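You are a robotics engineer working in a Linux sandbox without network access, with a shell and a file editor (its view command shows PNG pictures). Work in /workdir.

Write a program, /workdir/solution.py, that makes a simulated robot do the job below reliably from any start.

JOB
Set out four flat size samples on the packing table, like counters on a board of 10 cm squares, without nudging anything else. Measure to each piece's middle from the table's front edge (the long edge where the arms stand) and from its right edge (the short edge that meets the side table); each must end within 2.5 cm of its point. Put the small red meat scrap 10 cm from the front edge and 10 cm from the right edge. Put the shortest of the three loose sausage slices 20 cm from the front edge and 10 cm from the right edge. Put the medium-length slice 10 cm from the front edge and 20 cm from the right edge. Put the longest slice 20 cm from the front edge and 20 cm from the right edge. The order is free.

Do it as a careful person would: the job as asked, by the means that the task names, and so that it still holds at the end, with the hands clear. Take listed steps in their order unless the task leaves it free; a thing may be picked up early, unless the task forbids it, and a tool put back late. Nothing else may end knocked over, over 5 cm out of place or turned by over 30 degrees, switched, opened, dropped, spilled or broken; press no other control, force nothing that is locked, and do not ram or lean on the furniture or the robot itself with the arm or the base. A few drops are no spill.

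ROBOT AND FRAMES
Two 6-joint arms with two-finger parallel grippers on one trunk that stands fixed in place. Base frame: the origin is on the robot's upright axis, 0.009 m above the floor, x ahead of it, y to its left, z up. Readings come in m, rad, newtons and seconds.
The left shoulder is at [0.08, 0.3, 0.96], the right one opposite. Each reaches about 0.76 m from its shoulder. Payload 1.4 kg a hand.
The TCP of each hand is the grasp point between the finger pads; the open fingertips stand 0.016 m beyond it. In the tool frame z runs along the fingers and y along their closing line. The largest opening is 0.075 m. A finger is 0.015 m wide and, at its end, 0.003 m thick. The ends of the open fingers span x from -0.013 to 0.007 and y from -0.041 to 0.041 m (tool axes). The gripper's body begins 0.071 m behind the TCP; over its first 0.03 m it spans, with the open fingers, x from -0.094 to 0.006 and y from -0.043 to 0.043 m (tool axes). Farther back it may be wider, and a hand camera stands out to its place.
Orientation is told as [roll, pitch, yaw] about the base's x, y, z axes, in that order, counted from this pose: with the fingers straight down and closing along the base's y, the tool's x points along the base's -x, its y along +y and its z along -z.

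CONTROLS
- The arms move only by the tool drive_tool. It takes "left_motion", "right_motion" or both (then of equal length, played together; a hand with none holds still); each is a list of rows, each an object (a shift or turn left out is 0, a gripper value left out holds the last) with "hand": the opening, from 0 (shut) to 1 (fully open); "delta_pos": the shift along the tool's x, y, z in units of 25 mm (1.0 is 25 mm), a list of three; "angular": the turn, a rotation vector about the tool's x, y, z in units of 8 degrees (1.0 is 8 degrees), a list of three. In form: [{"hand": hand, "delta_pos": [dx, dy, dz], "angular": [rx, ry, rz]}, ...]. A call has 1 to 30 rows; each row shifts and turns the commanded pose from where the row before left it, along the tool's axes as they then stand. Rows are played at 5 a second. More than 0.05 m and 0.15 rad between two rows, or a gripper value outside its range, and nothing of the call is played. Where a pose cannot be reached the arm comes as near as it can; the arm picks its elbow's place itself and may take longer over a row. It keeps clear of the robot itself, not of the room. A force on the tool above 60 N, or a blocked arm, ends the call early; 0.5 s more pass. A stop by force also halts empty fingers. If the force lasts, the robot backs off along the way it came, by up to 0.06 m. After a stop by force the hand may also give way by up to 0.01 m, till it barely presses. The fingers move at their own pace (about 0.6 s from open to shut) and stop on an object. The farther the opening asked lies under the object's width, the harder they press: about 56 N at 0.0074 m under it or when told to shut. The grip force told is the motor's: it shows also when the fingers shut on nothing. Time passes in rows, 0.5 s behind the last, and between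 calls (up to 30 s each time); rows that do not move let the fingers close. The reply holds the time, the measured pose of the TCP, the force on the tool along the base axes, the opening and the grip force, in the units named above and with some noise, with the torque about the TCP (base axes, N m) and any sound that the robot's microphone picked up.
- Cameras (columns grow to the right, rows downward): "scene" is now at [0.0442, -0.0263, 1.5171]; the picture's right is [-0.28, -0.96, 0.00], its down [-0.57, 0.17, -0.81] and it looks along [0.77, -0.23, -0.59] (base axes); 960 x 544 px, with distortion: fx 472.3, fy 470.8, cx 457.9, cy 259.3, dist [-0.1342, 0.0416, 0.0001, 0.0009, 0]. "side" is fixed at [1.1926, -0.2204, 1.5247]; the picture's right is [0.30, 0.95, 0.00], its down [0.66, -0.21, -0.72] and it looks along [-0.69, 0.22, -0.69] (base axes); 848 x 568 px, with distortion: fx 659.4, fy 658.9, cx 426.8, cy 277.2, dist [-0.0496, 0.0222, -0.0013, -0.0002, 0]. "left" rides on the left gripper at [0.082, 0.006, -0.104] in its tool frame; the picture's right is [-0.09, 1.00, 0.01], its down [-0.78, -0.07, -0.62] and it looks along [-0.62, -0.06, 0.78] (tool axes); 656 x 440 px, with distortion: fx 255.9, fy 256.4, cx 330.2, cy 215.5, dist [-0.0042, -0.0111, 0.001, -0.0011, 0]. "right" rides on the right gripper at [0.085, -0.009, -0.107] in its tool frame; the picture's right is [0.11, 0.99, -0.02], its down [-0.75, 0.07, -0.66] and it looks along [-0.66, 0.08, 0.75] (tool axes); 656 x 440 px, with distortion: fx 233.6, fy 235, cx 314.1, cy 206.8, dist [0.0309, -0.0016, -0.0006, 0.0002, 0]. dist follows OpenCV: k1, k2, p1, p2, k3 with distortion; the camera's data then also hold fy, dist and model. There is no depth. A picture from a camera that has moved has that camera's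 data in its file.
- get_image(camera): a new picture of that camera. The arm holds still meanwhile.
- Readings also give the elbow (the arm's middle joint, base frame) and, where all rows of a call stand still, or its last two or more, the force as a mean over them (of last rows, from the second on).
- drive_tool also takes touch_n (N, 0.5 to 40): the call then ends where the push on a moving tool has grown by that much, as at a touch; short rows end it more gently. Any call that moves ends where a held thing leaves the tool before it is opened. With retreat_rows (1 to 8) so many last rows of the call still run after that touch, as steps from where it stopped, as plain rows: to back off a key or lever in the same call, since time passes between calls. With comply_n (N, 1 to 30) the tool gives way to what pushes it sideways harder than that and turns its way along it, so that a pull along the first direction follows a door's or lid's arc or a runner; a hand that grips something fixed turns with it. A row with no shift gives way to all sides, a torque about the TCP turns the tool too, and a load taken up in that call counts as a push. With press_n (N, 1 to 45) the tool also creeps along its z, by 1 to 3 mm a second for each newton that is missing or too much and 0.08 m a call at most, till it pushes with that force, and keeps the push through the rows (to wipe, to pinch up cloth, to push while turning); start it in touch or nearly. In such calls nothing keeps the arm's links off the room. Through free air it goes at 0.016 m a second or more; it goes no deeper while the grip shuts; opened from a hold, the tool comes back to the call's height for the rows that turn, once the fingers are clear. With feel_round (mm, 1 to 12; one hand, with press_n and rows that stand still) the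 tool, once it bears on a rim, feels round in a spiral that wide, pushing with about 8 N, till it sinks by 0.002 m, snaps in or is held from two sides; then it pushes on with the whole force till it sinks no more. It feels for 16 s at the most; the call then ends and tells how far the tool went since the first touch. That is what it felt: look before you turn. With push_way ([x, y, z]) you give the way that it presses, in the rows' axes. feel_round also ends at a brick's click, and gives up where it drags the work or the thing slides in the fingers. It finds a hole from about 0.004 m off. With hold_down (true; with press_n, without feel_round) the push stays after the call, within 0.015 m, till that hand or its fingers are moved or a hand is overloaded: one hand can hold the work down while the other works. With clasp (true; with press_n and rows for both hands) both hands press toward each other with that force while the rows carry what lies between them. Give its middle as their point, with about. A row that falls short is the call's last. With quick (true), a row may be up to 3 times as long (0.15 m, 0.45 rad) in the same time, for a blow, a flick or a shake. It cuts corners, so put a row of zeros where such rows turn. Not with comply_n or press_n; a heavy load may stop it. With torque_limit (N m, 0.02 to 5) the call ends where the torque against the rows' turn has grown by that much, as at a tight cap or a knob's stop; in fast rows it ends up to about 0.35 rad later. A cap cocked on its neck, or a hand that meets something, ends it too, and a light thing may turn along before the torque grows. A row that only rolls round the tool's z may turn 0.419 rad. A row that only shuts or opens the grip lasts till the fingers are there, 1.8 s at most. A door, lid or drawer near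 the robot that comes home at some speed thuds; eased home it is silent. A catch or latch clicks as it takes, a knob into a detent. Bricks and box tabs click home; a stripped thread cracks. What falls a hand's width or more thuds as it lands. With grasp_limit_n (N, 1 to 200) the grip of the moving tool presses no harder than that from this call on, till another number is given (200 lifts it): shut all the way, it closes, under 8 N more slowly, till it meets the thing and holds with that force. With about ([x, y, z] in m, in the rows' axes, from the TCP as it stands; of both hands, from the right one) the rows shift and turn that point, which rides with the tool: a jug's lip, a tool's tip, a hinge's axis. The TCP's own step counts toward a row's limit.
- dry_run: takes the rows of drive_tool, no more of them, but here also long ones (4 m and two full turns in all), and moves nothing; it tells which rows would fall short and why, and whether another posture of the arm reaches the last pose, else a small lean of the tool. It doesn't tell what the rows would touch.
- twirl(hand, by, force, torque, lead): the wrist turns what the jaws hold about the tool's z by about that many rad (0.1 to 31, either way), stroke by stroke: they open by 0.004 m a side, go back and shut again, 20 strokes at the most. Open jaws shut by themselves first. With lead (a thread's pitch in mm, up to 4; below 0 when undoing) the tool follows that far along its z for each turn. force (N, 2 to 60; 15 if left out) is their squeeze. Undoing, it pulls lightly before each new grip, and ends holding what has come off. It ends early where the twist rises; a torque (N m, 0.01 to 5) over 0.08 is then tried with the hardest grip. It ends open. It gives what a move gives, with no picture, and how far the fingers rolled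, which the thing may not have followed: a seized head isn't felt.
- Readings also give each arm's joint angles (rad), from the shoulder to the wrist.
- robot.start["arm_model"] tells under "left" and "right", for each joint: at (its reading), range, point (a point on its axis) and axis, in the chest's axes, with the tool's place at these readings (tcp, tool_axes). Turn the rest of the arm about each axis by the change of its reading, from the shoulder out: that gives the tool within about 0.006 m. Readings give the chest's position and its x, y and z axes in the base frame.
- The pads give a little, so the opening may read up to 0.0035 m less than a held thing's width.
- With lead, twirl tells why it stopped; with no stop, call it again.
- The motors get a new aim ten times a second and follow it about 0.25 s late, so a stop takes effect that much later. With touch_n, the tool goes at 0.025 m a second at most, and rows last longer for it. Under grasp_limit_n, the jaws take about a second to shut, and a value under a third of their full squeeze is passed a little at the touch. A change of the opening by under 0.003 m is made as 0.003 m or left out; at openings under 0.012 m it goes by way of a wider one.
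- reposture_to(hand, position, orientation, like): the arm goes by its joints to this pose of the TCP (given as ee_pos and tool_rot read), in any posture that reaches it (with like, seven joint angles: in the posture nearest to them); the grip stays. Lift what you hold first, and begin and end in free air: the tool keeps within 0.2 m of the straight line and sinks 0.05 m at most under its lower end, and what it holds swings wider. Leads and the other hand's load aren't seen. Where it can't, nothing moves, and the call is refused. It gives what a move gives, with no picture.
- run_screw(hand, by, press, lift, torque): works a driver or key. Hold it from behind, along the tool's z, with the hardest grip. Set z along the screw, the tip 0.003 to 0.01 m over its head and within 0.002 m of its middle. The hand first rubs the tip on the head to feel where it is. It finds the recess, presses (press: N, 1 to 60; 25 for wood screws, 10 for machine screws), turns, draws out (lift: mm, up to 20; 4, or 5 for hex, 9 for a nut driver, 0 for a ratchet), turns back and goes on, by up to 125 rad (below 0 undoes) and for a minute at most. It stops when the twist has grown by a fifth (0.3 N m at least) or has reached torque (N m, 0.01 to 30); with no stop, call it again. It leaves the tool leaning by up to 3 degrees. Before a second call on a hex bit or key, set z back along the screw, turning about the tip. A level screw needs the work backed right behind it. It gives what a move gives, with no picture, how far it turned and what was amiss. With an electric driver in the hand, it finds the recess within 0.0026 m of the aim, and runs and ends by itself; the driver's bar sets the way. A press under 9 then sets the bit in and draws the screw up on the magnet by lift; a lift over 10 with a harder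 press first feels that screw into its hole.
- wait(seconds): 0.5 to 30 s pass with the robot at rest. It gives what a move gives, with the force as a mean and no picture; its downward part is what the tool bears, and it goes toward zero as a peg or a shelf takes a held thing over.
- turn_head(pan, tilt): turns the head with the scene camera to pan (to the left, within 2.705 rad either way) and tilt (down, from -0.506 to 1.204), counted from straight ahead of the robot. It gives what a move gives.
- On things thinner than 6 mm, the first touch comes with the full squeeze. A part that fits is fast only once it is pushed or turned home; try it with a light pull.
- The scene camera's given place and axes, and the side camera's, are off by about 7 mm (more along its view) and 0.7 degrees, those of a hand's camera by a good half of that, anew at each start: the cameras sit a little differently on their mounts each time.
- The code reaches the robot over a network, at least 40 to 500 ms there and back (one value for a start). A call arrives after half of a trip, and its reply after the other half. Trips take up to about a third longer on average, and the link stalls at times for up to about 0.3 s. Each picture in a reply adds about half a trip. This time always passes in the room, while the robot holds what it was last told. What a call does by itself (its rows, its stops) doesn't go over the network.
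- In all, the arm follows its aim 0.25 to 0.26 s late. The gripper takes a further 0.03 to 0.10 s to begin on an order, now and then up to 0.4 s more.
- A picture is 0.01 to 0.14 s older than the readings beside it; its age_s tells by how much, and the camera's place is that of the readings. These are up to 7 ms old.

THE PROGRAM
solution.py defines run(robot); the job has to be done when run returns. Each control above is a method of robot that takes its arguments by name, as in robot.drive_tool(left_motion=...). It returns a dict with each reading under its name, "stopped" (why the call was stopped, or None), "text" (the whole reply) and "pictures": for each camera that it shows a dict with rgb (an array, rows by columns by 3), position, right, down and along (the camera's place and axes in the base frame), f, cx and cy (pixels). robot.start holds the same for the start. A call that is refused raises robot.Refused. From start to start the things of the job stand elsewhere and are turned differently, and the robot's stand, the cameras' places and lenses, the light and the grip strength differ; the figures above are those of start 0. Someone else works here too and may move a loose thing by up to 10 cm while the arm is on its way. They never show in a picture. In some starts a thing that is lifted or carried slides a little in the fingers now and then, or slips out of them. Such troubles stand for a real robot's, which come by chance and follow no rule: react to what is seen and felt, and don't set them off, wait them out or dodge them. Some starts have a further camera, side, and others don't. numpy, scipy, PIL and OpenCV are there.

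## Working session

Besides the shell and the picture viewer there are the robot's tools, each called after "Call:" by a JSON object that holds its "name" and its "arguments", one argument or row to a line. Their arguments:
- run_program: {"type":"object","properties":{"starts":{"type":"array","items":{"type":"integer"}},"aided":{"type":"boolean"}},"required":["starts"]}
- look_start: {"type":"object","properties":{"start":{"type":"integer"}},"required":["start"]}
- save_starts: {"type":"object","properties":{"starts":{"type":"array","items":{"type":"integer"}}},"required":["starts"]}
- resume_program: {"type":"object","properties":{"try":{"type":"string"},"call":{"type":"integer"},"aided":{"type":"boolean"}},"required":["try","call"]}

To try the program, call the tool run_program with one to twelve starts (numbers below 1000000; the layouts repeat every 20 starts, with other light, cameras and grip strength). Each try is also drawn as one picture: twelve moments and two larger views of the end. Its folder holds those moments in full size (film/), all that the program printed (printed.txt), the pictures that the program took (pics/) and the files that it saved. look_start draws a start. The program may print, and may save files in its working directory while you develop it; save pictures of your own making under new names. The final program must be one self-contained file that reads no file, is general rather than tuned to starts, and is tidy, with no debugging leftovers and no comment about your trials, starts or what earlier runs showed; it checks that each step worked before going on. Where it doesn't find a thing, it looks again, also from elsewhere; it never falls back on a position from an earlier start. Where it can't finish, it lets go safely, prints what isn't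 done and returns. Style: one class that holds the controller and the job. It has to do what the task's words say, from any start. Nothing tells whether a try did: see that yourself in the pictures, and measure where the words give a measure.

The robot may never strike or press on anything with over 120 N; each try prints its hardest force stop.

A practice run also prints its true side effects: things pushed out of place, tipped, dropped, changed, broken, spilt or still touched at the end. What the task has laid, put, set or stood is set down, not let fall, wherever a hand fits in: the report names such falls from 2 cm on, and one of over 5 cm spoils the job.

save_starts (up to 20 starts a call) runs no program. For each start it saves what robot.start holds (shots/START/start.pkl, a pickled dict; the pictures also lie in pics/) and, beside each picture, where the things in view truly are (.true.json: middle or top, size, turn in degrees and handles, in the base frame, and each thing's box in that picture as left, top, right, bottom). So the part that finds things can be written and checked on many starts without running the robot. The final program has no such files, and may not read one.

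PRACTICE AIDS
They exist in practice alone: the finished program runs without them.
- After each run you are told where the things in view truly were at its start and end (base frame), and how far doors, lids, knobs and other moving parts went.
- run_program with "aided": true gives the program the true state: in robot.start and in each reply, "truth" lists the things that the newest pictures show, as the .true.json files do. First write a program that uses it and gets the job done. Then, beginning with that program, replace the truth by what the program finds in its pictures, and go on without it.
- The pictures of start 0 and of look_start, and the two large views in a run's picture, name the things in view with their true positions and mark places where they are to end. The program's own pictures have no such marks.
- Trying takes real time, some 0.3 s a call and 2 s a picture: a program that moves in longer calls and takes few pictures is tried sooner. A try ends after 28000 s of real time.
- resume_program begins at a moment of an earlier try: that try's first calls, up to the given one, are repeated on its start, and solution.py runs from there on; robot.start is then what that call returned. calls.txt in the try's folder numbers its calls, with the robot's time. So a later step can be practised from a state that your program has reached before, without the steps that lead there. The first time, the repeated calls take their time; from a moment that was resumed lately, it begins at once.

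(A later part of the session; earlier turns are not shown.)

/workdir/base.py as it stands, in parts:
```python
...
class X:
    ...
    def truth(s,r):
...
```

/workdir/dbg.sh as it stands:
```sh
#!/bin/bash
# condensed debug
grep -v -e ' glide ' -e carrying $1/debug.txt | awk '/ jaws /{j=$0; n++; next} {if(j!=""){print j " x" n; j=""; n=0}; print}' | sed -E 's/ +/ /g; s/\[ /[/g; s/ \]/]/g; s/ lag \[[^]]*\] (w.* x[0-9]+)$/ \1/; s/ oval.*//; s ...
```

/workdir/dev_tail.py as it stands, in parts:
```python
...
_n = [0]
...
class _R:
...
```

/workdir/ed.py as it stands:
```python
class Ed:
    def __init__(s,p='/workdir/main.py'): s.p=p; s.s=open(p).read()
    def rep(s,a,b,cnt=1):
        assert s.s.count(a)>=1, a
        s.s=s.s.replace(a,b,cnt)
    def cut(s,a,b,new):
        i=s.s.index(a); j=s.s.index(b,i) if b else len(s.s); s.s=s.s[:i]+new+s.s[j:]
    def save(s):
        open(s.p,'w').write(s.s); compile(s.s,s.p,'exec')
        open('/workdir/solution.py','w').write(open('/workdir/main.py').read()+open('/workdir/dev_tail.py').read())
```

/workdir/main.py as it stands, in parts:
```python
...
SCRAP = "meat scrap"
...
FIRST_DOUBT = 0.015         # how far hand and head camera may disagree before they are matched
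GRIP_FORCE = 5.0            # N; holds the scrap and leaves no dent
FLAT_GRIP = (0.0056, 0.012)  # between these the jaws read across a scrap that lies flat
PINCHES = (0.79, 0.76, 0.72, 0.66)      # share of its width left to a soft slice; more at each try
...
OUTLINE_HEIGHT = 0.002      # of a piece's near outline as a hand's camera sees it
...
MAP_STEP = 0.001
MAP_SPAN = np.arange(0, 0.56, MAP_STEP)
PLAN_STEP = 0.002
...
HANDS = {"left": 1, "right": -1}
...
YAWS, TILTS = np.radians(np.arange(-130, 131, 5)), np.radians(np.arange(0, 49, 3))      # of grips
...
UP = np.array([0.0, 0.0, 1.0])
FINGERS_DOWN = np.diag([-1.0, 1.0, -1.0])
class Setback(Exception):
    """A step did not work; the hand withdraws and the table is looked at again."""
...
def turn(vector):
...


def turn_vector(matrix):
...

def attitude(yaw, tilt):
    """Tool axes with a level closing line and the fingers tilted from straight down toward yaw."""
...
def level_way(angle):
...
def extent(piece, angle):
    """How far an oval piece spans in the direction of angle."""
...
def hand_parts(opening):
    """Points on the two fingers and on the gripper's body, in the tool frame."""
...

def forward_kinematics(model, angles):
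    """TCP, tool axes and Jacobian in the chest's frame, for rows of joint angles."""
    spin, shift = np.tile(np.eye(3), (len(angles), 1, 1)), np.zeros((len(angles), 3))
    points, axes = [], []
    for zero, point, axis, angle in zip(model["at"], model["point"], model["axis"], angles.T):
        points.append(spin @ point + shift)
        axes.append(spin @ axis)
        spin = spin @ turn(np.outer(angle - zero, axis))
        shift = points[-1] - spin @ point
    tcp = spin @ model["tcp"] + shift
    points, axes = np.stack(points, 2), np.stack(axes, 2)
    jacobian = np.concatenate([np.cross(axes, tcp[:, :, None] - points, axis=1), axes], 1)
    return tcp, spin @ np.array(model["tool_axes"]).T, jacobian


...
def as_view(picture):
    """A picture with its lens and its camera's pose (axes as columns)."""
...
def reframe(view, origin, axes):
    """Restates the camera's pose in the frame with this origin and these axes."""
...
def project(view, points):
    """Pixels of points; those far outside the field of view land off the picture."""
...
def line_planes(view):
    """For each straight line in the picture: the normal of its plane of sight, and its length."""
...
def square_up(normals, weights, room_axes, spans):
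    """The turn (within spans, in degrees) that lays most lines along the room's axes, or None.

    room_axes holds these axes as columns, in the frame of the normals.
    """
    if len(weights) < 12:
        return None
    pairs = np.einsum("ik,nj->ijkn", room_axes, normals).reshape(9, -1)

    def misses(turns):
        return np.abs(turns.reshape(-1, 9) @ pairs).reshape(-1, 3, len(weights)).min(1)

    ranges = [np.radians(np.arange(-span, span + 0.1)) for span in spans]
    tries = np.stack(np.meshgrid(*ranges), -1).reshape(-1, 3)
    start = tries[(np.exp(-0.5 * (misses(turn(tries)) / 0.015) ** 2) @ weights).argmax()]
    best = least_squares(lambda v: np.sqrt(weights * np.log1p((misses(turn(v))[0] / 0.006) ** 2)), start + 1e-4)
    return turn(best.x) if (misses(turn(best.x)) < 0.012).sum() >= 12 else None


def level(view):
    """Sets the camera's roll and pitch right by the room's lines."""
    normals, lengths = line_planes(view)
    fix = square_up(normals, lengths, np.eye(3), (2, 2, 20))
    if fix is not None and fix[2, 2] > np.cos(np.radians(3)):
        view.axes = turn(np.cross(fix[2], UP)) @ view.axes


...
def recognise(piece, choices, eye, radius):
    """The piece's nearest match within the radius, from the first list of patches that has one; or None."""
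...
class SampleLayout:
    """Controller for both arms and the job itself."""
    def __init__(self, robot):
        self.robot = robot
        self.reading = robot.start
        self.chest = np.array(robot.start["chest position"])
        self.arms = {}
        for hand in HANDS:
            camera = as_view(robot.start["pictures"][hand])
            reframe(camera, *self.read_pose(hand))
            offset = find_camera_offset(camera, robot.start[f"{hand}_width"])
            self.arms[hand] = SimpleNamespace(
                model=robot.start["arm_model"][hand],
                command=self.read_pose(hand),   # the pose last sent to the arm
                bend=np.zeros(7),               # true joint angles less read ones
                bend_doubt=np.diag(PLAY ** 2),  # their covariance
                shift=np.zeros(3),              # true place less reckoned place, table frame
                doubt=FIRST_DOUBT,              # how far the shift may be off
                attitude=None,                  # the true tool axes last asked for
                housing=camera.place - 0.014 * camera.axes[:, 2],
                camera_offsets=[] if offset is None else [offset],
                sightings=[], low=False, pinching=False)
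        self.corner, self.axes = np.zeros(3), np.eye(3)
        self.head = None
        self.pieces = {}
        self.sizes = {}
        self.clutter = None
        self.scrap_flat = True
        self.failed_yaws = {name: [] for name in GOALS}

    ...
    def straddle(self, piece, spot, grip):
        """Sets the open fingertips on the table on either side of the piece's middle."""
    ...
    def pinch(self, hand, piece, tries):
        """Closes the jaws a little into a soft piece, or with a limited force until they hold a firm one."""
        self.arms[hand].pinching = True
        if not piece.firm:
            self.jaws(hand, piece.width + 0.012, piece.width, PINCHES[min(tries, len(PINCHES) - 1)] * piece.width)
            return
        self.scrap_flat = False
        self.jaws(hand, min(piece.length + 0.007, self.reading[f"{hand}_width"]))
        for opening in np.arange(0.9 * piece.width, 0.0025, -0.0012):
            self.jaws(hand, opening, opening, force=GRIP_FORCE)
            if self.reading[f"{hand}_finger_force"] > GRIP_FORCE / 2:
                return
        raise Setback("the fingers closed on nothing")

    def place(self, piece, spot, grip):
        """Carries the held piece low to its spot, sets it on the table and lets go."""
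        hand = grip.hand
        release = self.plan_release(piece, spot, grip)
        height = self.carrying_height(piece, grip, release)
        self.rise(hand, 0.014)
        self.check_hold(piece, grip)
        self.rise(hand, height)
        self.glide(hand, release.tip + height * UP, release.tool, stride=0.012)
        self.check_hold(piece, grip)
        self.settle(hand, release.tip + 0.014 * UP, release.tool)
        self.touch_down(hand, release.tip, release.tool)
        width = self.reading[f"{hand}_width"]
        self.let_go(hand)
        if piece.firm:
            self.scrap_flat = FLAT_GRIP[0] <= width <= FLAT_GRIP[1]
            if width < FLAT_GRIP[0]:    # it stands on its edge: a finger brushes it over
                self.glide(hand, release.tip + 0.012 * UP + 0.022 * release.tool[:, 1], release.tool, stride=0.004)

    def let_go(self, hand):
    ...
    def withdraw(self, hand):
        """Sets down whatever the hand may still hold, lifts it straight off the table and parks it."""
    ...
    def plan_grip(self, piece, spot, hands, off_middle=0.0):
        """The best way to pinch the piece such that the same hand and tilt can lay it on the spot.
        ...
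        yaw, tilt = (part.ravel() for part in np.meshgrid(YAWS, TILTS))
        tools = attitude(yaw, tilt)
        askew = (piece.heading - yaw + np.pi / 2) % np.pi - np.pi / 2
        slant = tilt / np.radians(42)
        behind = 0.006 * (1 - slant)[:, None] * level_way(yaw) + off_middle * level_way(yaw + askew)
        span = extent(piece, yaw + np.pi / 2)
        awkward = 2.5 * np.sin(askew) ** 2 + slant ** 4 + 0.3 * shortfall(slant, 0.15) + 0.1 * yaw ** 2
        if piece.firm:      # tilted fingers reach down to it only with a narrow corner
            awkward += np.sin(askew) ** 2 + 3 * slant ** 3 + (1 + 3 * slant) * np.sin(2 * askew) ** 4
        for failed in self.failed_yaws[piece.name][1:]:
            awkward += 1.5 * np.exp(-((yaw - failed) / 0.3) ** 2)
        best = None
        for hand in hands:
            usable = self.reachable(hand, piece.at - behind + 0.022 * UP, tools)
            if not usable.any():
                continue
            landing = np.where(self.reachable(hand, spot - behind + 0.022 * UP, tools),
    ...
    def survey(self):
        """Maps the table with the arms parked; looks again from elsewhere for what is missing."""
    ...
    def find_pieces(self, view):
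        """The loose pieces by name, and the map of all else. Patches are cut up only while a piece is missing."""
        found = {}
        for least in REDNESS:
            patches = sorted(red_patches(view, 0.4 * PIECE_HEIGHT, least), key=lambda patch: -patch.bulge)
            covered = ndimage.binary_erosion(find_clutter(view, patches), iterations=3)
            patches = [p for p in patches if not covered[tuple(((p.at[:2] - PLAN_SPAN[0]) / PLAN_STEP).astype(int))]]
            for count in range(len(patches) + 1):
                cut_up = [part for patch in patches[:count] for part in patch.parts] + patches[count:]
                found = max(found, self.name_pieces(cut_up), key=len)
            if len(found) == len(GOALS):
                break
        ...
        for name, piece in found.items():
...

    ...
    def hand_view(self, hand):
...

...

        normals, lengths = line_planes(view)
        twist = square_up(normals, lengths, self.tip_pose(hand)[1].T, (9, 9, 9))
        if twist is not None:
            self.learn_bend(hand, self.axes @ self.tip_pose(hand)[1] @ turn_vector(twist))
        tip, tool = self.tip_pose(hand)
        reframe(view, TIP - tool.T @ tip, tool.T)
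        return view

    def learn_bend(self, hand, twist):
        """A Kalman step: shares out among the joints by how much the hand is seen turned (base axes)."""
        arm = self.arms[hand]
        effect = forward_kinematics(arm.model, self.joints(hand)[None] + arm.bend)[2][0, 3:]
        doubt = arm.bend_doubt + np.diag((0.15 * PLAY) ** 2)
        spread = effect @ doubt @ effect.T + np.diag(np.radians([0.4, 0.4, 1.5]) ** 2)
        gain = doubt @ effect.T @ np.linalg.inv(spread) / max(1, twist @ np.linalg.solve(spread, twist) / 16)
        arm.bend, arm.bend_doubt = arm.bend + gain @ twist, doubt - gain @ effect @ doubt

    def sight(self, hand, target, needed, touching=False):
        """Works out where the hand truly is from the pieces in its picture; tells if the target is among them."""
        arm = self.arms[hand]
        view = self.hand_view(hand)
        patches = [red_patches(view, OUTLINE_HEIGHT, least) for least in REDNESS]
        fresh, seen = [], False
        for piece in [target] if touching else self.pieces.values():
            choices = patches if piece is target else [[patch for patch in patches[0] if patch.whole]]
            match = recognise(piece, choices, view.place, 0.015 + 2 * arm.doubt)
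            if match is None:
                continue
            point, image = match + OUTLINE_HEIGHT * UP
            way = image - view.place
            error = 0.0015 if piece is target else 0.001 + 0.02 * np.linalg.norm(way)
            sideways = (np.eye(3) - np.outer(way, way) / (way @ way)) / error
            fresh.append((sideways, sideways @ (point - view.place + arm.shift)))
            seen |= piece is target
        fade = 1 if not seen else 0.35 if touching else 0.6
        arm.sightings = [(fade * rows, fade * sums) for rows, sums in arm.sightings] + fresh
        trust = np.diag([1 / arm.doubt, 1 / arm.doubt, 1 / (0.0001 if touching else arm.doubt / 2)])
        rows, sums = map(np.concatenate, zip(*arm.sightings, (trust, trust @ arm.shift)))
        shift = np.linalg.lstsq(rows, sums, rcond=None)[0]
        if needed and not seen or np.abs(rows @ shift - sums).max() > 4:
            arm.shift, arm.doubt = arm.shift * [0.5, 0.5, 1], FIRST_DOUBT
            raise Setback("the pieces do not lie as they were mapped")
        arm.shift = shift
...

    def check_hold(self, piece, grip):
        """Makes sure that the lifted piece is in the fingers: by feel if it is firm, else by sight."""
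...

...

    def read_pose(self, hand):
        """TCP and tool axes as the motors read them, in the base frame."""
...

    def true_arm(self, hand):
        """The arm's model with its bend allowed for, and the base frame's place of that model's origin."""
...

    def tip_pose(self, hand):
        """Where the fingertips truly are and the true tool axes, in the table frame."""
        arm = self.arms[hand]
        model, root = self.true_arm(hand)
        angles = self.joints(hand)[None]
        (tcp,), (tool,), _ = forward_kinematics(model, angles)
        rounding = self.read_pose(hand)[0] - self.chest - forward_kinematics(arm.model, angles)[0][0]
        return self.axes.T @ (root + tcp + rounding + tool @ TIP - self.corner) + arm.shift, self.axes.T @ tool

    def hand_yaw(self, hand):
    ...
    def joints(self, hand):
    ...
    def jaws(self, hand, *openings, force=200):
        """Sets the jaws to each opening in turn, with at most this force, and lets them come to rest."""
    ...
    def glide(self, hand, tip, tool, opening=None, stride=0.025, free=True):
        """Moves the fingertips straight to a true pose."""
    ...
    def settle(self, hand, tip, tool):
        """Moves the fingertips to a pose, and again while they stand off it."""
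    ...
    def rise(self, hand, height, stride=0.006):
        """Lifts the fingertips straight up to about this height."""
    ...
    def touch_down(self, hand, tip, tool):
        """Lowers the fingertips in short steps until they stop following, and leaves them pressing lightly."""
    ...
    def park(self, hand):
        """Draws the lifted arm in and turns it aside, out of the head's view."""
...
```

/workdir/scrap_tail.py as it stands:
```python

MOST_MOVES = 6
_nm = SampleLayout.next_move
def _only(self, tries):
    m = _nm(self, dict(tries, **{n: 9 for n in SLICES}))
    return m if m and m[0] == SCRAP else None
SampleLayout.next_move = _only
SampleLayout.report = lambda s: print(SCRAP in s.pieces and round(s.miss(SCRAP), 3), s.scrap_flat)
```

```bash
cd /workdir && ./dbg.sh runs/021_start17 | head -32 | grep -v -e shortest -e plan_rel | cut -c1-130; T=$(./dbg.sh runs/021_start17 | head -12 | grep ' sight ' | awk '{print $1}'); python3 pick.py runs/021_start17 3 $T 87f 91f
```

```text
 16.0 #10 survey corner [327.8 -396. 850.] 
 16.0 #10 plan_grip right cost 3.5 yaw 85 tilt 0 open 37 tip [116.6 14.4 0.] to [100. 100.]
 26.6 #14 sight shift [-24.9 -14.2 -1.6] bend [-0.9 -4.6 -0. 1.1] n 1 seen True tip [105.1 56. 74.1]
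 26.6 #14 plan_grip right cost 3.5 yaw 85 tilt 0 open 37 tip [116.6 14.4 0.] to [100. 100.]
 31.0 #17 sight shift [-26.8 -15.6 11.6] bend [0. 0.2 1.9 1.8] n 2 seen False tip [111.5 33.8 51.6]
 37.2 #20 touch_down shift [-26.8 -15.6 5.7] tip [116.3 12.6 0.] w 36.9 f 0.0 tilt 0 roll -0.2
 38.6 #22 sight shift [-25.7 -14.4 5.7] bend [0.2 0.8 2.1 2.] n 2 seen False tip [116.1 11.2 -0.4]
 47.1 #27 touch_down shift [-25.7 -14.4 6.] tip [115.7 13.1 0.] w 36.9 f 0.1 tilt 0 roll 0.0
 48.5 #29 sight shift [-25.8 -14.5 6.] bend [0.2 0.8 2.2 2.2] n 2 seen False tip [115.6 12.7 0.]
 57.0 #33 jaws tip [118.4 12.6 0.1] w 7.0 f 3.0 tilt 1 roll -0.6 x3
 !! check_hold Setback('it is not between the fingers')
 64.0 #38 touch_down shift [-25.8 -14.5 5.8] tip [115.7 11.5 0.] w 6.5 f 0.1 tilt 0 roll -0.3
 66.3 #39 jaws tip [109.5 12.4 0.] w 19.0 f 0.1 tilt 1 roll 1.1 x1
 76.8 #44 survey corner [328. -396.1 850.] 
 76.8 #44 plan_grip right cost 3.1 yaw 85 tilt 0 open 36 tip [115.9 14.2 0.] to [100. 100.]
 87.5 #48 sight shift [-25.8 -14.5 5.8] bend [0.2 0.8 2.1 2.3] n 0 seen False tip [120.9 55.5 74.7]
 !! sight Setback('the pieces do not lie as they were mapped')
 99.2 #54 survey corner [327.8 -395.7 850.] 
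 99.2 #54 plan_grip right cost 4.9 yaw 70 tilt 0 open 28 tip [114.9 14.6 0.] to [100. 100.]
109.4 #58 sight shift [-2.9 6.4 8.] bend [0.4 1.9 1.6 2.5] n 2 seen True tip [136.6 61.2 75.]
109.4 #58 plan_grip right cost 4.9 yaw 70 tilt 0 open 28 tip [114.9 14.6 0.] to [100. 100.]
113.9 #61 sight shift [-1.8 14.2 8.6] bend [0.4 2. 1.7 2.5] n 4 seen True tip [128.9 60.1 38.1]
120.1 #64 touch_down shift [-1.8 14.2 6.9] tip [114.3 15.4 0.] w 27.3 f 0.0 tilt 0 roll -0.1
121.6 #66 sight shift [-2.6 18.8 6.9] bend [0.3 1.7 1.9 2.5] n 5 seen True tip [114.7 20. 0.4]
129.1 #70 touch_down shift [-2.6 18.8 6.5] tip [114.9 13.9 0.] w 27.3 f 0.0 tilt 0 roll 0.1
130.5 #72 sight shift [-3.3 19.5 6.5] bend [0.3 1.4 1.9 2.4] n 6 seen True tip [115.2 15.6 0.4]
141.4 #75 jaws tip [113.2 15.6 0.1] w 17.2 f 3.3 tilt 0 roll 0.1 x2
```

View /tmp/m.png

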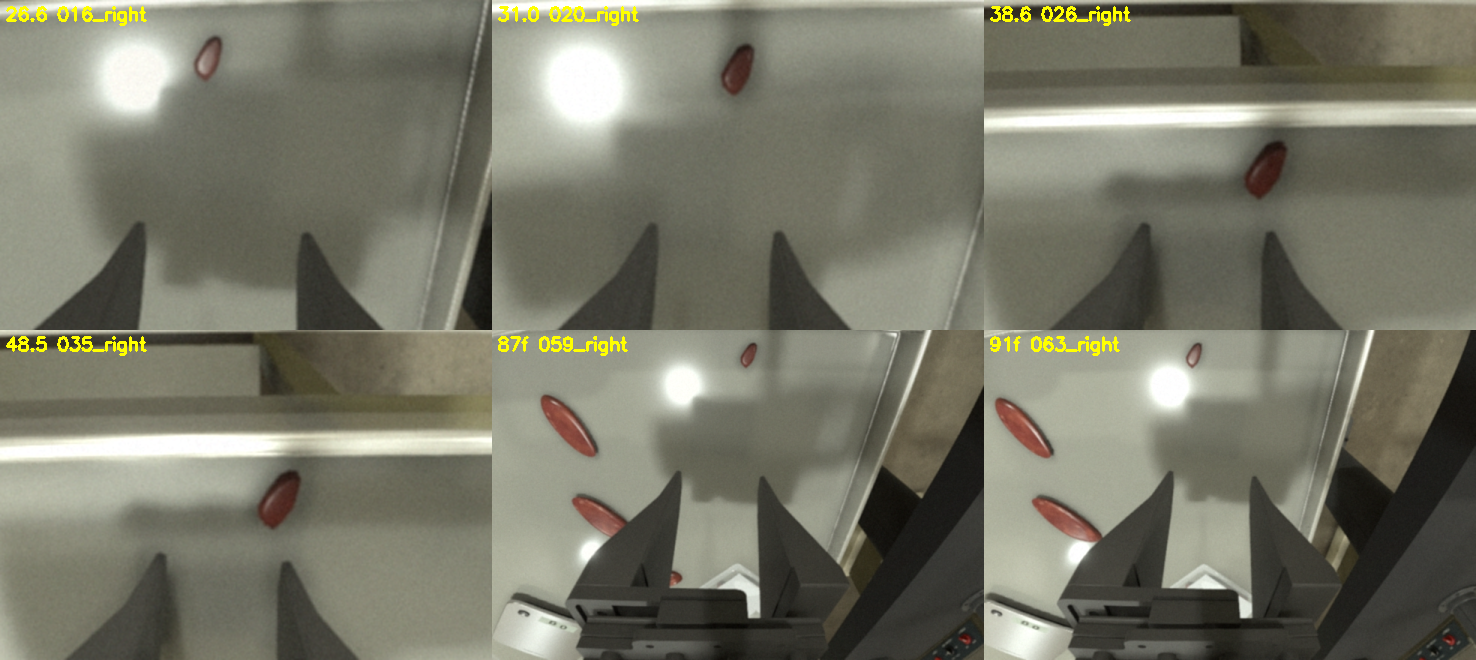

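```bash
cd /workdir && cat > t18.py <<'EOF'
import sys,glob,json,cv2,numpy as np,main as M,an2,pickle
np.set_printoptions(precision=1,suppress=True)
def load(f):
    j=json.load(open(f[:-4]+'.json')); j['rgb']=cv2.imread(f)[...,::-1]; return M.as_view(j)
def each(d,n=99):
    st=int(d.split('start')[1]); o,R,T=an2.truth(st%20)
    S=pickle.load(open(f'shots/{st}/start.pkl','rb'))
    for f in [f for f in sorted(glob.glob(d+'/pics/*t.png')) if '/000' not in f][:n]:
        hand=f.split('_')[-1][:-4]; c=M.as_view(S['pictures'][hand]); M.reframe(c,np.array(S[hand+'_ee_pos']),M.Rotation.from_euler('xyz',S[hand+'_tool_rot']).as_matrix()@M.FINGERS_DOWN)
        v=load(f); tool=v.axes@c.axes.T; c.rgb=v.rgb
        for op in (.02,.035,.05):
          for part in M.hand_parts(op): cv2.fillConvexPoly(c.hidden,cv2.convexHull(M.project(c,part).astype(np.int32)),1)
        yield f,c,R.T@tool
if __name__=='__main__':
  for d in sys.argv[2:]:
    for f,c,tool in each(d,int(sys.argv[1])):
        n,l=M.line_planes(c); tw=M.square_up(n,l,tool.T,(9,9,9))
        if tw is None: print(f[-13:-10],None,len(l)); continue
        A=tw@tool.T
        for X in (tw.T@tool.T,):
            m=np.abs(n@X); k=m.argmin(1); ok=m.min(1)<.012; J=np.cross(X.T[k],n)[ok]*(l[ok,None]/60)**.5/.006
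        C=tool@np.linalg.inv(J.T@J)@tool.T
        print(f[-13:-10],'yaw %.0f'%np.degrees(np.arctan2(-tool[0,1],tool[1,1])),np.degrees(tool@M.turn_vector(tw)),'sd',np.degrees(np.sqrt(np.diag(C))),np.bincount(k[ok],minlength=3),len(l),'%.2f'%(l[ok].sum()/l.sum()))
EOF
python3 t18.py 14 runs/021_start17; python3 t18.py 6 runs/021_start8
```

```text
016 yaw 85 [-1.6  2.  -2.7] sd [0.1 0.4 0.1] [ 9 15  2] 60 0.66
020 yaw 86 [-2.1  0.5 -2.3] sd [0.1 0.4 0.1] [ 8 10  3] 47 0.71
026 yaw 87 [-2.2  1.6 -2.5] sd [0.1 0.3 0.1] [37 13  5] 81 0.82
035 yaw 87 [-2.2  1.2 -2.8] sd [0.1 0.3 0.1] [30 10  9] 82 0.79
044 yaw 87 [-1.7  0.7 -2.9] sd [0.1 0.2 0.1] [27 13  9] 87 0.73
059 yaw 87 [-0.8  3.3 -3.7] sd [0.2 0.3 0.2] [ 1 16  5] 51 0.59
063 yaw 87 [-1.3  7.5 -3.1] sd [0.2 0.8 0.1] [ 3 14  6] 56 0.60
072 yaw 72 [-1.5  3.3 -3.1] sd [0.1 0.4 0.1] [11 21  6] 58 0.81
076 yaw 73 [-2.   2.2 -2.3] sd [0.1 0.2 0.1] [12 16  5] 52 0.81
082 yaw 73 [-1.9  2.1 -2.6] sd [0.1 0.2 0.1] [42 16  2] 93 0.75
089 yaw 72 [-1.6  1.7 -2.6] sd [0.1 0.2 0.1] [38 18  5] 93 0.79
097 yaw 72 [-1.6  1.8 -2.5] sd [0.1 0.2 0.1] [34 14  4] 81 0.81
102 yaw 73 [-2.2  1.4 -2.7] sd [0.2 0.2 0.1] [ 6 20  4] 57 0.64
117 yaw 92 [-1.4  2.7 -2.8] sd [0.1 0.3 0.1] [11 17  6] 65 0.63
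016 yaw 95 [ 0.5 -6.5 -0.1] sd [0.1 0.6 0.1] [18 12  2] 71 0.64
020 yaw 95 [ 0.7 -4.3  0.6] sd [0.1 0.4 0.1] [26  8  2] 81 0.63
028 yaw 95 [-0.2 -3.5  0.6] sd [0.1 0.3 0.1] [44  7  0] 90 0.77
038 yaw 95 [ 2.3 -1.  -1.5] sd [0.2 0.4 0.3] [ 2 14  1] 49 0.44
055 yaw 99 [-0.  -3.6  0.5] sd [0.1 0.3 0.1] [21  9  4] 75 0.65
059 yaw 100 [ 0.1 -3.1  0.5] sd [0.1 0.3 0.1] [32  8  2] 84 0.71
```

```bash
cd /workdir && python3 - <<'EOF'
from ed import Ed
e=Ed()
e.rep('MAP_SPAN = np.arange(0, 0.56, MAP_STEP)','MAP_SPAN = np.arange(-0.04, 0.52, MAP_STEP)')
e.rep('''    """The turn (within spans, in degrees) that lays most lines along the room's axes, or None.

    room_axes holds these axes as columns, in the frame of the normals.''','''    """The turn that lays most lines along the room's axes, and its covariance; or None.

    room_axes holds these axes as columns, in the frame of the normals; spans bounds the search (degrees).''')
e.rep('''    return turn(best.x) if (misses(turn(best.x)) < 0.012).sum() >= 12 else None
''','''    if (misses(turn(best.x)) < 0.012).sum() < 12:
        return None
    return best.x, np.linalg.inv(best.jac.T @ best.jac / 1000 + np.eye(3))
''')
e.rep('''    if fix is not None and fix[2, 2] > np.cos(np.radians(3)):
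        view.axes = turn(np.cross(fix[2], UP)) @ view.axes''','''    upright = turn(fix[0])[2] if fix else UP
    if upright[2] > np.cos(np.radians(3)):
        view.axes = turn(np.cross(upright, UP)) @ view.axes''')
e.cut('''        twist = square_up(normals, lengths, self.tip''','''        tip, tool = self.tip_pose(hand)
        reframe''','''        tool = self.tip_pose(hand)[1]
        if fix := square_up(normals, lengths, tool.T, (9, 9, 9)):
            to_base = self.axes @ tool
            self.learn_bend(hand, to_base @ fix[0], to_base @ fix[1] @ to_base.T)
''')
e.rep('def learn_bend(self, hand, twist):','def learn_bend(self, hand, twist, twist_doubt):')
e.rep('np.diag(np.radians([0.4, 0.4, 1.5]) ** 2)','twist_doubt + np.diag(np.radians([0.25, 0.25, 1.4]) ** 2)')
e.rep('''            covered = ndimage.binary_erosion''','''            patches = [patch for patch in patches if patch.at[:2].min() > 0]
            covered = ndimage.binary_erosion''')
e.cut('''        fresh, seen = [], False''','''    def check_hold''','''        tip, tool = self.tip_pose(hand)
        seen, fresh = False, []
        for piece in [target] if touching else self.pieces.values():
            choices = patches if piece is target else [[patch for patch in patches[0] if patch.whole]]
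            if match := recognise(piece, choices, view.place, 0.015 + 2 * arm.doubt):
                point, image = match + OUTLINE_HEIGHT * UP
                distance = np.linalg.norm(image - view.place)
                fresh.append(SimpleNamespace(
                    reading=self.reading, eye=(view.place - tip) @ tool, way=(image - view.place) @ tool / distance,
                    point=point, error=0.0015 if piece is target else 0.001 + 0.025 * distance))
                seen |= piece is target
        for older in arm.sightings if seen else ():
            older.error *= 3 if touching else 1.7
        arm.sightings += fresh
        change = self.fit_sightings(hand, touching)
        if change is None or needed and not seen:
            arm.shift, arm.doubt = arm.shift * [0.5, 0.5, 1], FIRST_DOUBT
            raise Setback("the pieces do not lie as they were mapped")
        arm.shift = arm.shift + change
        if touching and seen:
            arm.doubt = 0.007
        return seen

    def fit_sightings(self, hand, touching):
        """The change of the arm's shift that lays each line of sight through its point; None if none does."""
        arm = self.arms[hand]
        rows = [np.diag([1 / arm.doubt, 1 / arm.doubt, 1 / (0.0001 if touching else arm.doubt / 2)])]
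        sums = [np.zeros(3)]
        for sighting in arm.sightings:
            tip, tool = self.tip_pose(hand, sighting.reading)
            way = tool @ sighting.way
            rows.append((np.eye(3) - np.outer(way, way)) / sighting.error)
            sums.append(rows[-1] @ (sighting.point - tip - tool @ sighting.eye))
        rows, sums = np.concatenate(rows), np.concatenate(sums)
        change = np.linalg.lstsq(rows, sums, rcond=None)[0]
        return change if np.abs(rows @ change - sums).max() < 4 else None

''')
e.cut('''    def read_pose(self, hand):''','''    def true_arm''','')
e.rep('''def forward_kinematics(model, angles):''','''def read_pose(reading, hand):
    """TCP and tool axes as the motors read them, in the base frame."""
    tool = Rotation.from_euler("xyz", reading[f"{hand}_tool_rot"]).as_matrix() @ FINGERS_DOWN
    return np.array(reading[f"{hand}_ee_pos"]), tool


def forward_kinematics(model, angles):''')
e.rep('''    def tip_pose(self, hand):
        """Where the fingertips truly are and the true tool axes, in the table frame."""
        arm = self.arms[hand]
''','''    def tip_pose(self, hand, reading=None):
        """The fingertips' true place and the true tool axes in the table frame, now or at an earlier reading."""
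        arm, reading = self.arms[hand], reading or self.reading
''')
e.rep('''        angles = self.joints(hand)[None]
        (tcp,)''','''        angles = np.array([reading[f"{hand}_joint angles"]])
        (tcp,)''')
e.rep('rounding = self.read_pose(hand)[0]','rounding = read_pose(reading, hand)[0]')
e.rep('self.read_pose(hand)','read_pose(self.reading, hand)',99)
e.cut('''        """Closes the jaws a little into a soft piece''','''    def place(self''','''        """Closes the jaws a little into a soft piece, or until they hold a firm one lightly."""
        self.arms[hand].pinching = True
        if not piece.firm:
            self.jaws(hand, piece.width + 0.012, piece.width, PINCHES[min(tries, len(PINCHES) - 1)] * piece.width)
            return
        self.scrap_flat = False
        lengthwise = abs(np.sin(piece.heading - self.hand_yaw(hand))) > 0.7
        self.jaws(hand, extent(piece, self.hand_yaw(hand) + np.pi / 2) + 0.009)
        opening = min(0.92 * piece.width, 0.0083)
        for _ in range(7):
            self.jaws(hand, opening + 0.007, opening, force=GRIP_FORCE if lengthwise else 200)
            force = self.reading[f"{hand}_finger_force"]
            if GRIP_FORCE / 2 < force < 2.4 * GRIP_FORCE:
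                return
            opening += 0.0003 if force > GRIP_FORCE else -0.0011
            if opening < 0.0025:
                break
        raise Setback("the fingers found no hold on it")

''')
e.rep('awkward += np.sin(askew) ** 2 + 3 * slant ** 3','awkward += 3 * np.sin(askew) ** 4 + 3 * slant ** 3')
e.save()
EOF
python3 t14.py | sed -n '4,9p;13p;18p'; python3 t12.py; cat main.py dev_tail.py scrap_tail.py > solution.py
```

```text
3 [124.  28.] h-153 meat right cost 3.6 yaw 20 tilt 6 askew 7 margin 6 0.0 20.0
4 [63. 27.] h28 meat right cost 3.2 yaw 40 tilt 0 askew -12 margin 6 0.0 0.0
5 [217. 207.] h171 meat right cost 0.0 yaw -10 tilt 9 askew 1 margin 13 -61.0 -32.0
6 [182.  39.] h63 meat right cost 5.5 yaw -80 tilt 30 askew -37 margin 13 -60.0 -33.0
7 [ 27. 136.] h102 meat right cost 3.7 yaw -75 tilt 6 askew -3 margin 6 -60.0 -33.0
8 [141.  29.] h-94 meat right cost 1.0 yaw 85 tilt 0 askew 1 margin 13 0.0 19.0
12 [27. 29.] h-15 meat left cost 2.9 yaw 0 tilt 6 askew -15 margin 6 40.0 40.0
17 [120.  21.] h60 meat right cost 2.2 yaw 90 tilt 0 askew -30 margin 13 40.0 40.0
0 None| 1 mea | 2 sho med lon mea | 3 sho med lon mea | 4 mea | 5 None| 6 mea | 7 None| 8 sho med lon mea | 9 sho med lon mea | 10 sho med lon mea | 11 None| 12 mea | 13 sho med lon mea | 14 sho med lon mea | 15 None| 16 sho med lon | 17 sho med lon mea | 18 sho med lon mea | 19 sho med lon mea | 20 | 21 None| 22 sho med lon mea | 23 sho med lon mea | 24 mea | 25 | 26 sho med lon mea | 27 None| 28 sho med lon mea | 29 mea | 30 sho med lon mea | 31 mea | 32 sho med lon mea | 33 sho med lon mea | 34 sho med lon mea | 35 None| 36 sho med lon | 37 sho med lon mea | 38 sho med lon mea | 39 sho med lon mea | 
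```

```bash
cd /workdir && awk '$1+0>119 && $1+0<160' runs/021_start8/debug.txt | grep -v glide | sed -E 's/ +/ /g' | cut -c1-130; awk '$1+0>238 && $1+0<268' runs/021_start17/debug.txt | grep -v glide | sed -E 's/ +/ /g' | cut -c1-130
```

```text
119.6 #71 survey corner [ 334.2 -371. 850. ] 
119.6 #71 plan_grip right cost 2.0 yaw -85 tilt 27 open 36 tip [139.2 32. 0. ] to [100. 100.]
129.8 #75 sight shift [-2.5 -7.3 0.7] bend [-0.6 -3.2 0.3 -0.5] n 1 seen False cam 3 tip [133.4 91.3 73.9]
133.1 #78 sight shift [-0.2 -5.9 -0.8] bend [-0.6 -3.2 0.5 -0.6] n 3 seen True cam 4 tip [170.4 94.9 73. ]
133.1 #78 plan_grip right cost 2.0 yaw -85 tilt 27 open 36 tip [139.2 32. 0. ] to [100. 100.]
137.2 #81 sight shift [-1.8 -7.2 -1. ] bend [-0.6 -3.1 0.4 -0.6] n 5 seen True cam 4 tip [134.5 62.7 39. ]
143.6 #85 touch_down shift [-1.8 -7.2 0.2] tip [139.6 31.9 0. ] w 35.3 f 0.1 tilt 27 roll 0.2
144.9 #87 sight shift [-2.9 -7.9 0.2] bend [-0.6 -3.1 0.4 -0.7] n 6 seen True cam 4 tip [138.4 31.3 -0. ]
148.3 #89 jaws tip [138.4 32.2 -0.2] w 23.4 f 1.8 tilt 27 roll 0.0
151.0 #90 jaws tip [141.7 31.9 0.2] w 8.0 f 0.1 tilt 27 roll 0.8
152.8 #91 jaws tip [141.8 31.9 0.2] w 8.0 f 0.0 tilt 27 roll 0.8
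154.9 #92 jaws tip [142.9 32.3 -0. ] w 5.6 f 0.2 tilt 28 roll 0.9
156.8 #93 jaws tip [142.9 32.3 -0. ] w 5.6 f 0.0 tilt 28 roll 0.9
158.6 #94 jaws tip [140.3 31.9 -0.2] w 3.8 f 0.0 tilt 28 roll 0.5
238.8 #128 survey corner [ 327.1 -396.1 850. ] 
238.8 #128 plan_grip right cost 5.1 yaw -90 tilt 27 open 36 tip [112.1 23.2 0. ] to [100. 100.]
249.5 #132 sight shift [-4.4 13.3 6.3] bend [0.2 0.9 2.3 2.5] n 2 seen True cam 6 tip [116.1 79.7 73.5]
249.5 #132 plan_grip right cost 5.1 yaw -90 tilt 27 open 36 tip [112.1 23.2 0. ] to [100. 100.]
254.0 #135 sight shift [-4.2 13.3 5.1] bend [0.2 1. 2.1 2.4] n 4 seen True cam 6 tip [111.9 53.6 37.5]
261.1 #139 touch_down shift [-4.2 13.3 6.1] tip [111.8 23.2 0. ] w 35.9 f 0.0 tilt 27 roll -0.1
262.6 #141 sight shift [-4.8 14.1 6.1] bend [0.2 1.2 2. 2.5] n 5 seen True cam 6 tip [110.6 23.6 -0.1]
266.9 #143 jaws tip [110.8 23.7 -0.1] w 19.2 f 1.6 tilt 27 roll -0.2
```

```bash
cd /workdir && cat > exp_tail.py <<'EOF'

def run(robot):
    global TILTS
    s = SampleLayout(_R(robot)); out = open('exp.txt', 'w'); ALL = TILTS
    rng = np.random.default_rng(int(abs(robot.start['pictures']['scene']['f']) * 1000))
    for hand in HANDS: s.park(hand)
    def true():
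        t = [t for t in robot.get_image(camera='scene')['truth'] if 'scrap' in t['name']]
        return t[0] if t else dict(tilt=-1, centre=[0, 0, 0], yaw=0)
    def wf(): return '%.1f/%.1f' % (s.reading[hand + '_width'] * 1000, s.reading[hand + '_finger_force'])
    s.survey(); t0 = true(); k0 = rng.integers(4)
    for k in range(13):
        if SCRAP not in s.pieces: print('lost', t0, file=out, flush=True); break
        piece = s.pieces[SCRAP]; spot = np.array([0.14, 0.12, 0]) + rng.uniform(-0.01, 0.01, 3) * [1, 1, 0]
        tilt, fwd = rng.choice([27, 33, 39]), [-1, 2, 4, 7][(k + k0) % 4]
        if piece.at[1] < 0.06 or piece.at[0] > 0.18: TILTS, fwd = ALL, 1
        else: TILTS = np.radians([tilt])
        grip = s.plan_grip(piece, spot, HANDS)
        if grip is None: continue
        hand = grip.hand; log = ''; ok = 0
        try:
            s.straddle(piece, spot, grip)
            grip.tip = grip.tip + fwd / 1000 * level_way(grip.yaw)
            s.rise(hand, 0.018); s.settle(hand, grip.tip + 0.02 * UP, grip.tool); s.touch_down(hand, grip.tip, grip.tool); s.sight(hand, piece, False, True)
            s.glide(hand, grip.tip - 0.006 * UP, grip.tool, free=False)
            log = 'ahead %.1f tru %.0f | ' % ((s.tip_pose(hand)[0] - piece.at) @ level_way(grip.yaw) * 1000, (t0['yaw'] - np.degrees(grip.yaw + np.arctan2(s.axes[1, 0], s.axes[0, 0])) + 90) % 360 - 90)
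            n = _n[0]; s.pinch(hand, piece, 0); log += wf() + 'x%d' % (_n[0] - n - 1)
            s.rise(hand, 0.014); log += ' up ' + wf()
            yaw = rng.uniform(-0.5, 0.3); tool = attitude(yaw, grip.tilt)
            s.glide(hand, spot + 0.016 * UP, tool, stride=0.012); log += ' end ' + wf(); ok = int(s.reading[hand + '_finger_force'] > 1.5)
            s.touch_down(hand, spot, tool); w = s.reading[hand + '_width']; s.let_go(hand)
            if w < FLAT_GRIP[0]:
                s.glide(hand, spot + 0.012 * UP + 0.022 * tool[:, 1], tool, stride=0.004); log += ' swipe'
        except Setback as e:
            log += ' SETBACK ' + str(e)[4:24]
        s.withdraw(hand); s.survey(); t1 = true()
        d = (np.array(t1['centre']) - t0['centre']) @ s.axes @ turn(grip.yaw * UP) * 1000
        print(ok, 'tilt %.0f' % np.degrees(grip.tilt), log, '| T', t0['tilt'], t1['tilt'], '' if ok else 'moved %.0f %.0f' % tuple(d[:2]), file=out, flush=True)
        t0 = t1
EOF
cat main.py dev_tail.py exp_tail.py > solution.py
```

```text
(no output)
```

Call:
{"name": "run_program", "arguments": {
  "starts": [8,17,6,3,10,13],
  "aided": true
}}

```text
start 8: the program ran to its end; ended at 727 s after 480 calls; force stops 0; side effects: none; picture: runs/024_start8/film.png
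truly, at the start (base frame, m): sausage scrap middle [0.467, -0.342, 0.853], turned -92.0 degrees; loose sausage slice middle [0.601, -0.291, 0.854]; loose sausage slice middle [0.598, -0.181, 0.854]; loose sausage slice middle [0.572, -0.072, 0.855]; lower pouch of the fan middle [0.503, 0.511, 0.853]; lower pouch of the fan middle [0.504, 0.51, 0.851]; top pouch of the fan middle [0.485, 0.528, 0.853]; lower pouch of the fan middle [0.488, 0.526, 0.851]; lower pouch of the fan middle [0.5, 0.519, 0.852]; part-filled pouch middle [0.428, 0.005, 0.862]; slice of the part-filled pouch middle [0.472, 0.024, 0.862]; slice of the part-filled pouch middle [0.46, 0.02, 0.855]; slice of the part-filled pouch middle [0.455, 0.0, 0.862]; slice of the part-filled pouch middle [0.438, -0.004, 0.855]; slice of the part-filled pouch middle [0.437, -0.022, 0.862]; slice of the part-filled pouch middle [0.418, -0.031, 0.855]
truly, at the end (base frame, m): sausage scrap middle [0.464, -0.259, 0.853], turned -178.0 degrees; packing table top [0.708, 0.634, 0.851], turned -88.0 degrees; loose sausage slice middle [0.601, -0.291, 0.854]; loose sausage slice middle [0.598, -0.181, 0.854]; loose sausage slice middle [0.572, -0.072, 0.855]; top pouch of the fan middle [0.485, 0.528, 0.853]; lower pouch of the fan middle [0.488, 0.526, 0.851]; lower pouch of the fan middle [0.5, 0.519, 0.852]; lower pouch of the fan middle [0.503, 0.511, 0.853]; lower pouch of the fan middle [0.504, 0.51, 0.851]

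start 17: the program ran to its end; ended at 791 s after 470 calls; force stops 0; side effects: none; picture: runs/024_start17/film.png
truly, at the start (base frame, m): sausage scrap middle [0.447, -0.379, 0.848], turned 62.0 degrees; loose sausage slice middle [0.602, -0.32, 0.849]; loose sausage slice middle [0.6, -0.211, 0.85]; loose sausage slice middle [0.575, -0.101, 0.85]; top pouch of the fan middle [0.492, 0.499, 0.848]; lower pouch of the fan middle [0.51, 0.482, 0.848]; lower pouch of the fan middle [0.496, 0.497, 0.846]; lower pouch of the fan middle [0.511, 0.481, 0.847]; lower pouch of the fan middle [0.507, 0.49, 0.847]; part-filled pouch middle [0.432, -0.023, 0.857]; slice of the part-filled pouch middle [0.475, -0.005, 0.857]; slice of the part-filled pouch middle [0.464, -0.009, 0.85]; slice of the part-filled pouch middle [0.458, -0.029, 0.858]; slice of the part-filled pouch middle [0.441, -0.032, 0.85]; slice of the part-filled pouch middle [0.44, -0.051, 0.858]; slice of the part-filled pouch middle [0.422, -0.059, 0.85]
truly, at the end (base frame, m): sausage scrap middle [0.458, -0.276, 0.848], turned 15.0 degrees; loose sausage slice middle [0.602, -0.32, 0.849]; loose sausage slice middle [0.6, -0.211, 0.85]; loose sausage slice middle [0.575, -0.101, 0.85]; top pouch of the fan middle [0.492, 0.499, 0.848]; lower pouch of the fan middle [0.496, 0.497, 0.846]; lower pouch of the fan middle [0.507, 0.49, 0.847]; lower pouch of the fan middle [0.51, 0.482, 0.848]; lower pouch of the fan middle [0.511, 0.481, 0.847]

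start 6: the program ran to its end; ended at 766 s after 487 calls; force stops 0; side effects: none; picture: runs/024_start6/film.png
truly, at the start (base frame, m): sausage scrap middle [0.586, -0.361, 0.844], turned 68.0 degrees; packing table top [0.739, 0.612, 0.841], turned -85.0 degrees; loose sausage slice middle [0.677, -0.317, 0.844]; loose sausage slice middle [0.668, -0.208, 0.845]; loose sausage slice middle [0.638, -0.1, 0.846]; part-filled pouch middle [0.49, -0.03, 0.852]; slice of the part-filled pouch middle [0.475, -0.074, 0.853]; slice of the part-filled pouch middle [0.482, -0.066, 0.845]; slice of the part-filled pouch middle [0.5, -0.038, 0.845]; slice of the part-filled pouch middle [0.5, -0.057, 0.853]; slice of the part-filled pouch middle [0.517, -0.034, 0.853]; slice of the part-filled pouch middle [0.521, -0.013, 0.845]; slice of the part-filled pouch middle [0.533, -0.009, 0.853]
truly, at the end (base frame, m): sausage scrap middle [0.537, -0.282, 0.844], turned -17.0 degrees; packing table top [0.739, 0.612, 0.841], turned -85.0 degrees; loose sausage slice middle [0.677, -0.317, 0.844]; loose sausage slice middle [0.668, -0.208, 0.845]; loose sausage slice middle [0.638, -0.1, 0.846]; top pouch of the fan middle [0.522, 0.496, 0.844]; lower pouch of the fan middle [0.525, 0.493, 0.842]; lower pouch of the fan middle [0.537, 0.487, 0.843]; lower pouch of the fan middle [0.54, 0.479, 0.843]; lower pouch of the fan middle [0.541, 0.479, 0.842]

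start 3: the program ran to its end; ended at 714 s after 508 calls; force stops 0; side effects: none; picture: runs/024_start3/film.png
truly, at the start (base frame, m): sausage scrap middle [0.521, -0.437, 0.856], turned -147.0 degrees; packing table top [0.704, 0.557, 0.853], turned -84.0 degrees; loose sausage slice middle [0.667, -0.373, 0.856]; loose sausage slice middle [0.656, -0.264, 0.857]; loose sausage slice middle [0.622, -0.157, 0.858]; top pouch of the fan middle [0.49, 0.435, 0.856]; lower pouch of the fan middle [0.493, 0.432, 0.854]; lower pouch of the fan middle [0.509, 0.419, 0.855]; lower pouch of the fan middle [0.505, 0.427, 0.855]; lower pouch of the fan middle [0.51, 0.418, 0.854]; sealed sausage pack middle [0.636, 0.545, 0.868], turned 19.0 degrees
truly, at the end (base frame, m): sausage scrap middle [0.509, -0.326, 0.856], turned 170.0 degrees; packing table top [0.704, 0.557, 0.853], turned -84.0 degrees; loose sausage slice middle [0.667, -0.373, 0.856]; loose sausage slice middle [0.656, -0.264, 0.857]; loose sausage slice middle [0.622, -0.157, 0.858]; top pouch of the fan middle [0.49, 0.435, 0.856]; lower pouch of the fan middle [0.493, 0.432, 0.854]; lower pouch of the fan middle [0.505, 0.427, 0.855]; lower pouch of the fan middle [0.509, 0.419, 0.855]; lower pouch of the fan middle [0.51, 0.418, 0.854]; sealed sausage pack middle [0.565, 0.7, 0.868], turned -167.0 degrees
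truly, parts that move: kitchen scale tare button slides from 0 (shut) to 2 (open) mm: -0 at the start, -0 to -0 on the way, -0 at the end

start 10: the program ran to its end; ended at 759 s after 492 calls; force stops 0; side effects: none; picture: runs/024_start10/film.png
truly, at the start (base frame, m): sausage scrap middle [0.521, -0.242, 0.853], turned -176.0 degrees; packing table top [0.775, 0.632, 0.85], turned -94.0 degrees; loose sausage slice middle [0.576, -0.277, 0.853]; loose sausage slice middle [0.584, -0.168, 0.854]; loose sausage slice middle [0.57, -0.056, 0.855]; part-filled pouch middle [0.434, 0.035, 0.861]; slice of the part-filled pouch middle [0.479, 0.049, 0.861]; slice of the part-filled pouch middle [0.467, 0.046, 0.854]; slice of the part-filled pouch middle [0.443, 0.025, 0.854]; slice of the part-filled pouch middle [0.46, 0.027, 0.862]; slice of the part-filled pouch middle [0.44, 0.006, 0.862]; slice of the part-filled pouch middle [0.421, 0.0, 0.854]; slice of the part-filled pouch middle [0.413, -0.007, 0.861]; lower pouch of the fan middle [0.559, 0.531, 0.852]; lower pouch of the fan middle [0.56, 0.53, 0.851]; top pouch of the fan middle [0.543, 0.549, 0.853]
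truly, at the end (base frame, m): sausage scrap middle [0.452, -0.228, 0.853], turned -172.0 degrees; packing table top [0.775, 0.632, 0.85], turned -94.0 degrees; loose sausage slice middle [0.576, -0.277, 0.853]; loose sausage slice middle [0.584, -0.168, 0.854]; loose sausage slice middle [0.57, -0.056, 0.855]; top pouch of the fan middle [0.543, 0.549, 0.853]; lower pouch of the fan middle [0.546, 0.546, 0.85]; lower pouch of the fan middle [0.556, 0.539, 0.851]; lower pouch of the fan middle [0.559, 0.531, 0.852]; lower pouch of the fan middle [0.56, 0.53, 0.851]
truly, parts that move: kitchen scale tare button slides from 0 (shut) to 2 (open) mm: -0 at the start, -0 to -0 on the way, -0 at the end

start 13: the program ran to its end; ended at 700 s after 494 calls; force stops 0; side effects: none; picture: runs/024_start13/film.png
truly, at the start (base frame, m): sausage scrap middle [0.463, -0.177, 0.861], turned -75.0 degrees; packing table top [0.79, 0.639, 0.858], turned -95.0 degrees; loose sausage slice middle [0.572, -0.266, 0.861]; loose sausage slice middle [0.583, -0.157, 0.862]; loose sausage slice middle [0.571, -0.045, 0.863]; slice of the part-filled pouch middle [0.47, 0.06, 0.862]; slice of the part-filled pouch middle [0.482, 0.062, 0.87]; part-filled pouch middle [0.437, 0.049, 0.869]; slice of the part-filled pouch middle [0.445, 0.039, 0.862]; slice of the part-filled pouch middle [0.463, 0.04, 0.87]; slice of the part-filled pouch middle [0.442, 0.02, 0.87]; slice of the part-filled pouch middle [0.423, 0.014, 0.862]; slice of the part-filled pouch middle [0.415, 0.008, 0.87]; lower pouch of the fan middle [0.573, 0.541, 0.859]; lower pouch of the fan middle [0.572, 0.542, 0.86]; lower pouch of the fan middle [0.57, 0.55, 0.86]
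truly, at the end (base frame, m): sausage scrap middle [0.419, -0.183, 0.861], turned -95.0 degrees; packing table top [0.79, 0.639, 0.858], turned -95.0 degrees; loose sausage slice middle [0.572, -0.266, 0.861]; loose sausage slice middle [0.583, -0.157, 0.862]; loose sausage slice middle [0.571, -0.045, 0.863]; top pouch of the fan middle [0.557, 0.561, 0.861]; lower pouch of the fan middle [0.56, 0.558, 0.859]; lower pouch of the fan middle [0.57, 0.55, 0.86]; lower pouch of the fan middle [0.572, 0.542, 0.86]; lower pouch of the fan middle [0.573, 0.541, 0.859]
```

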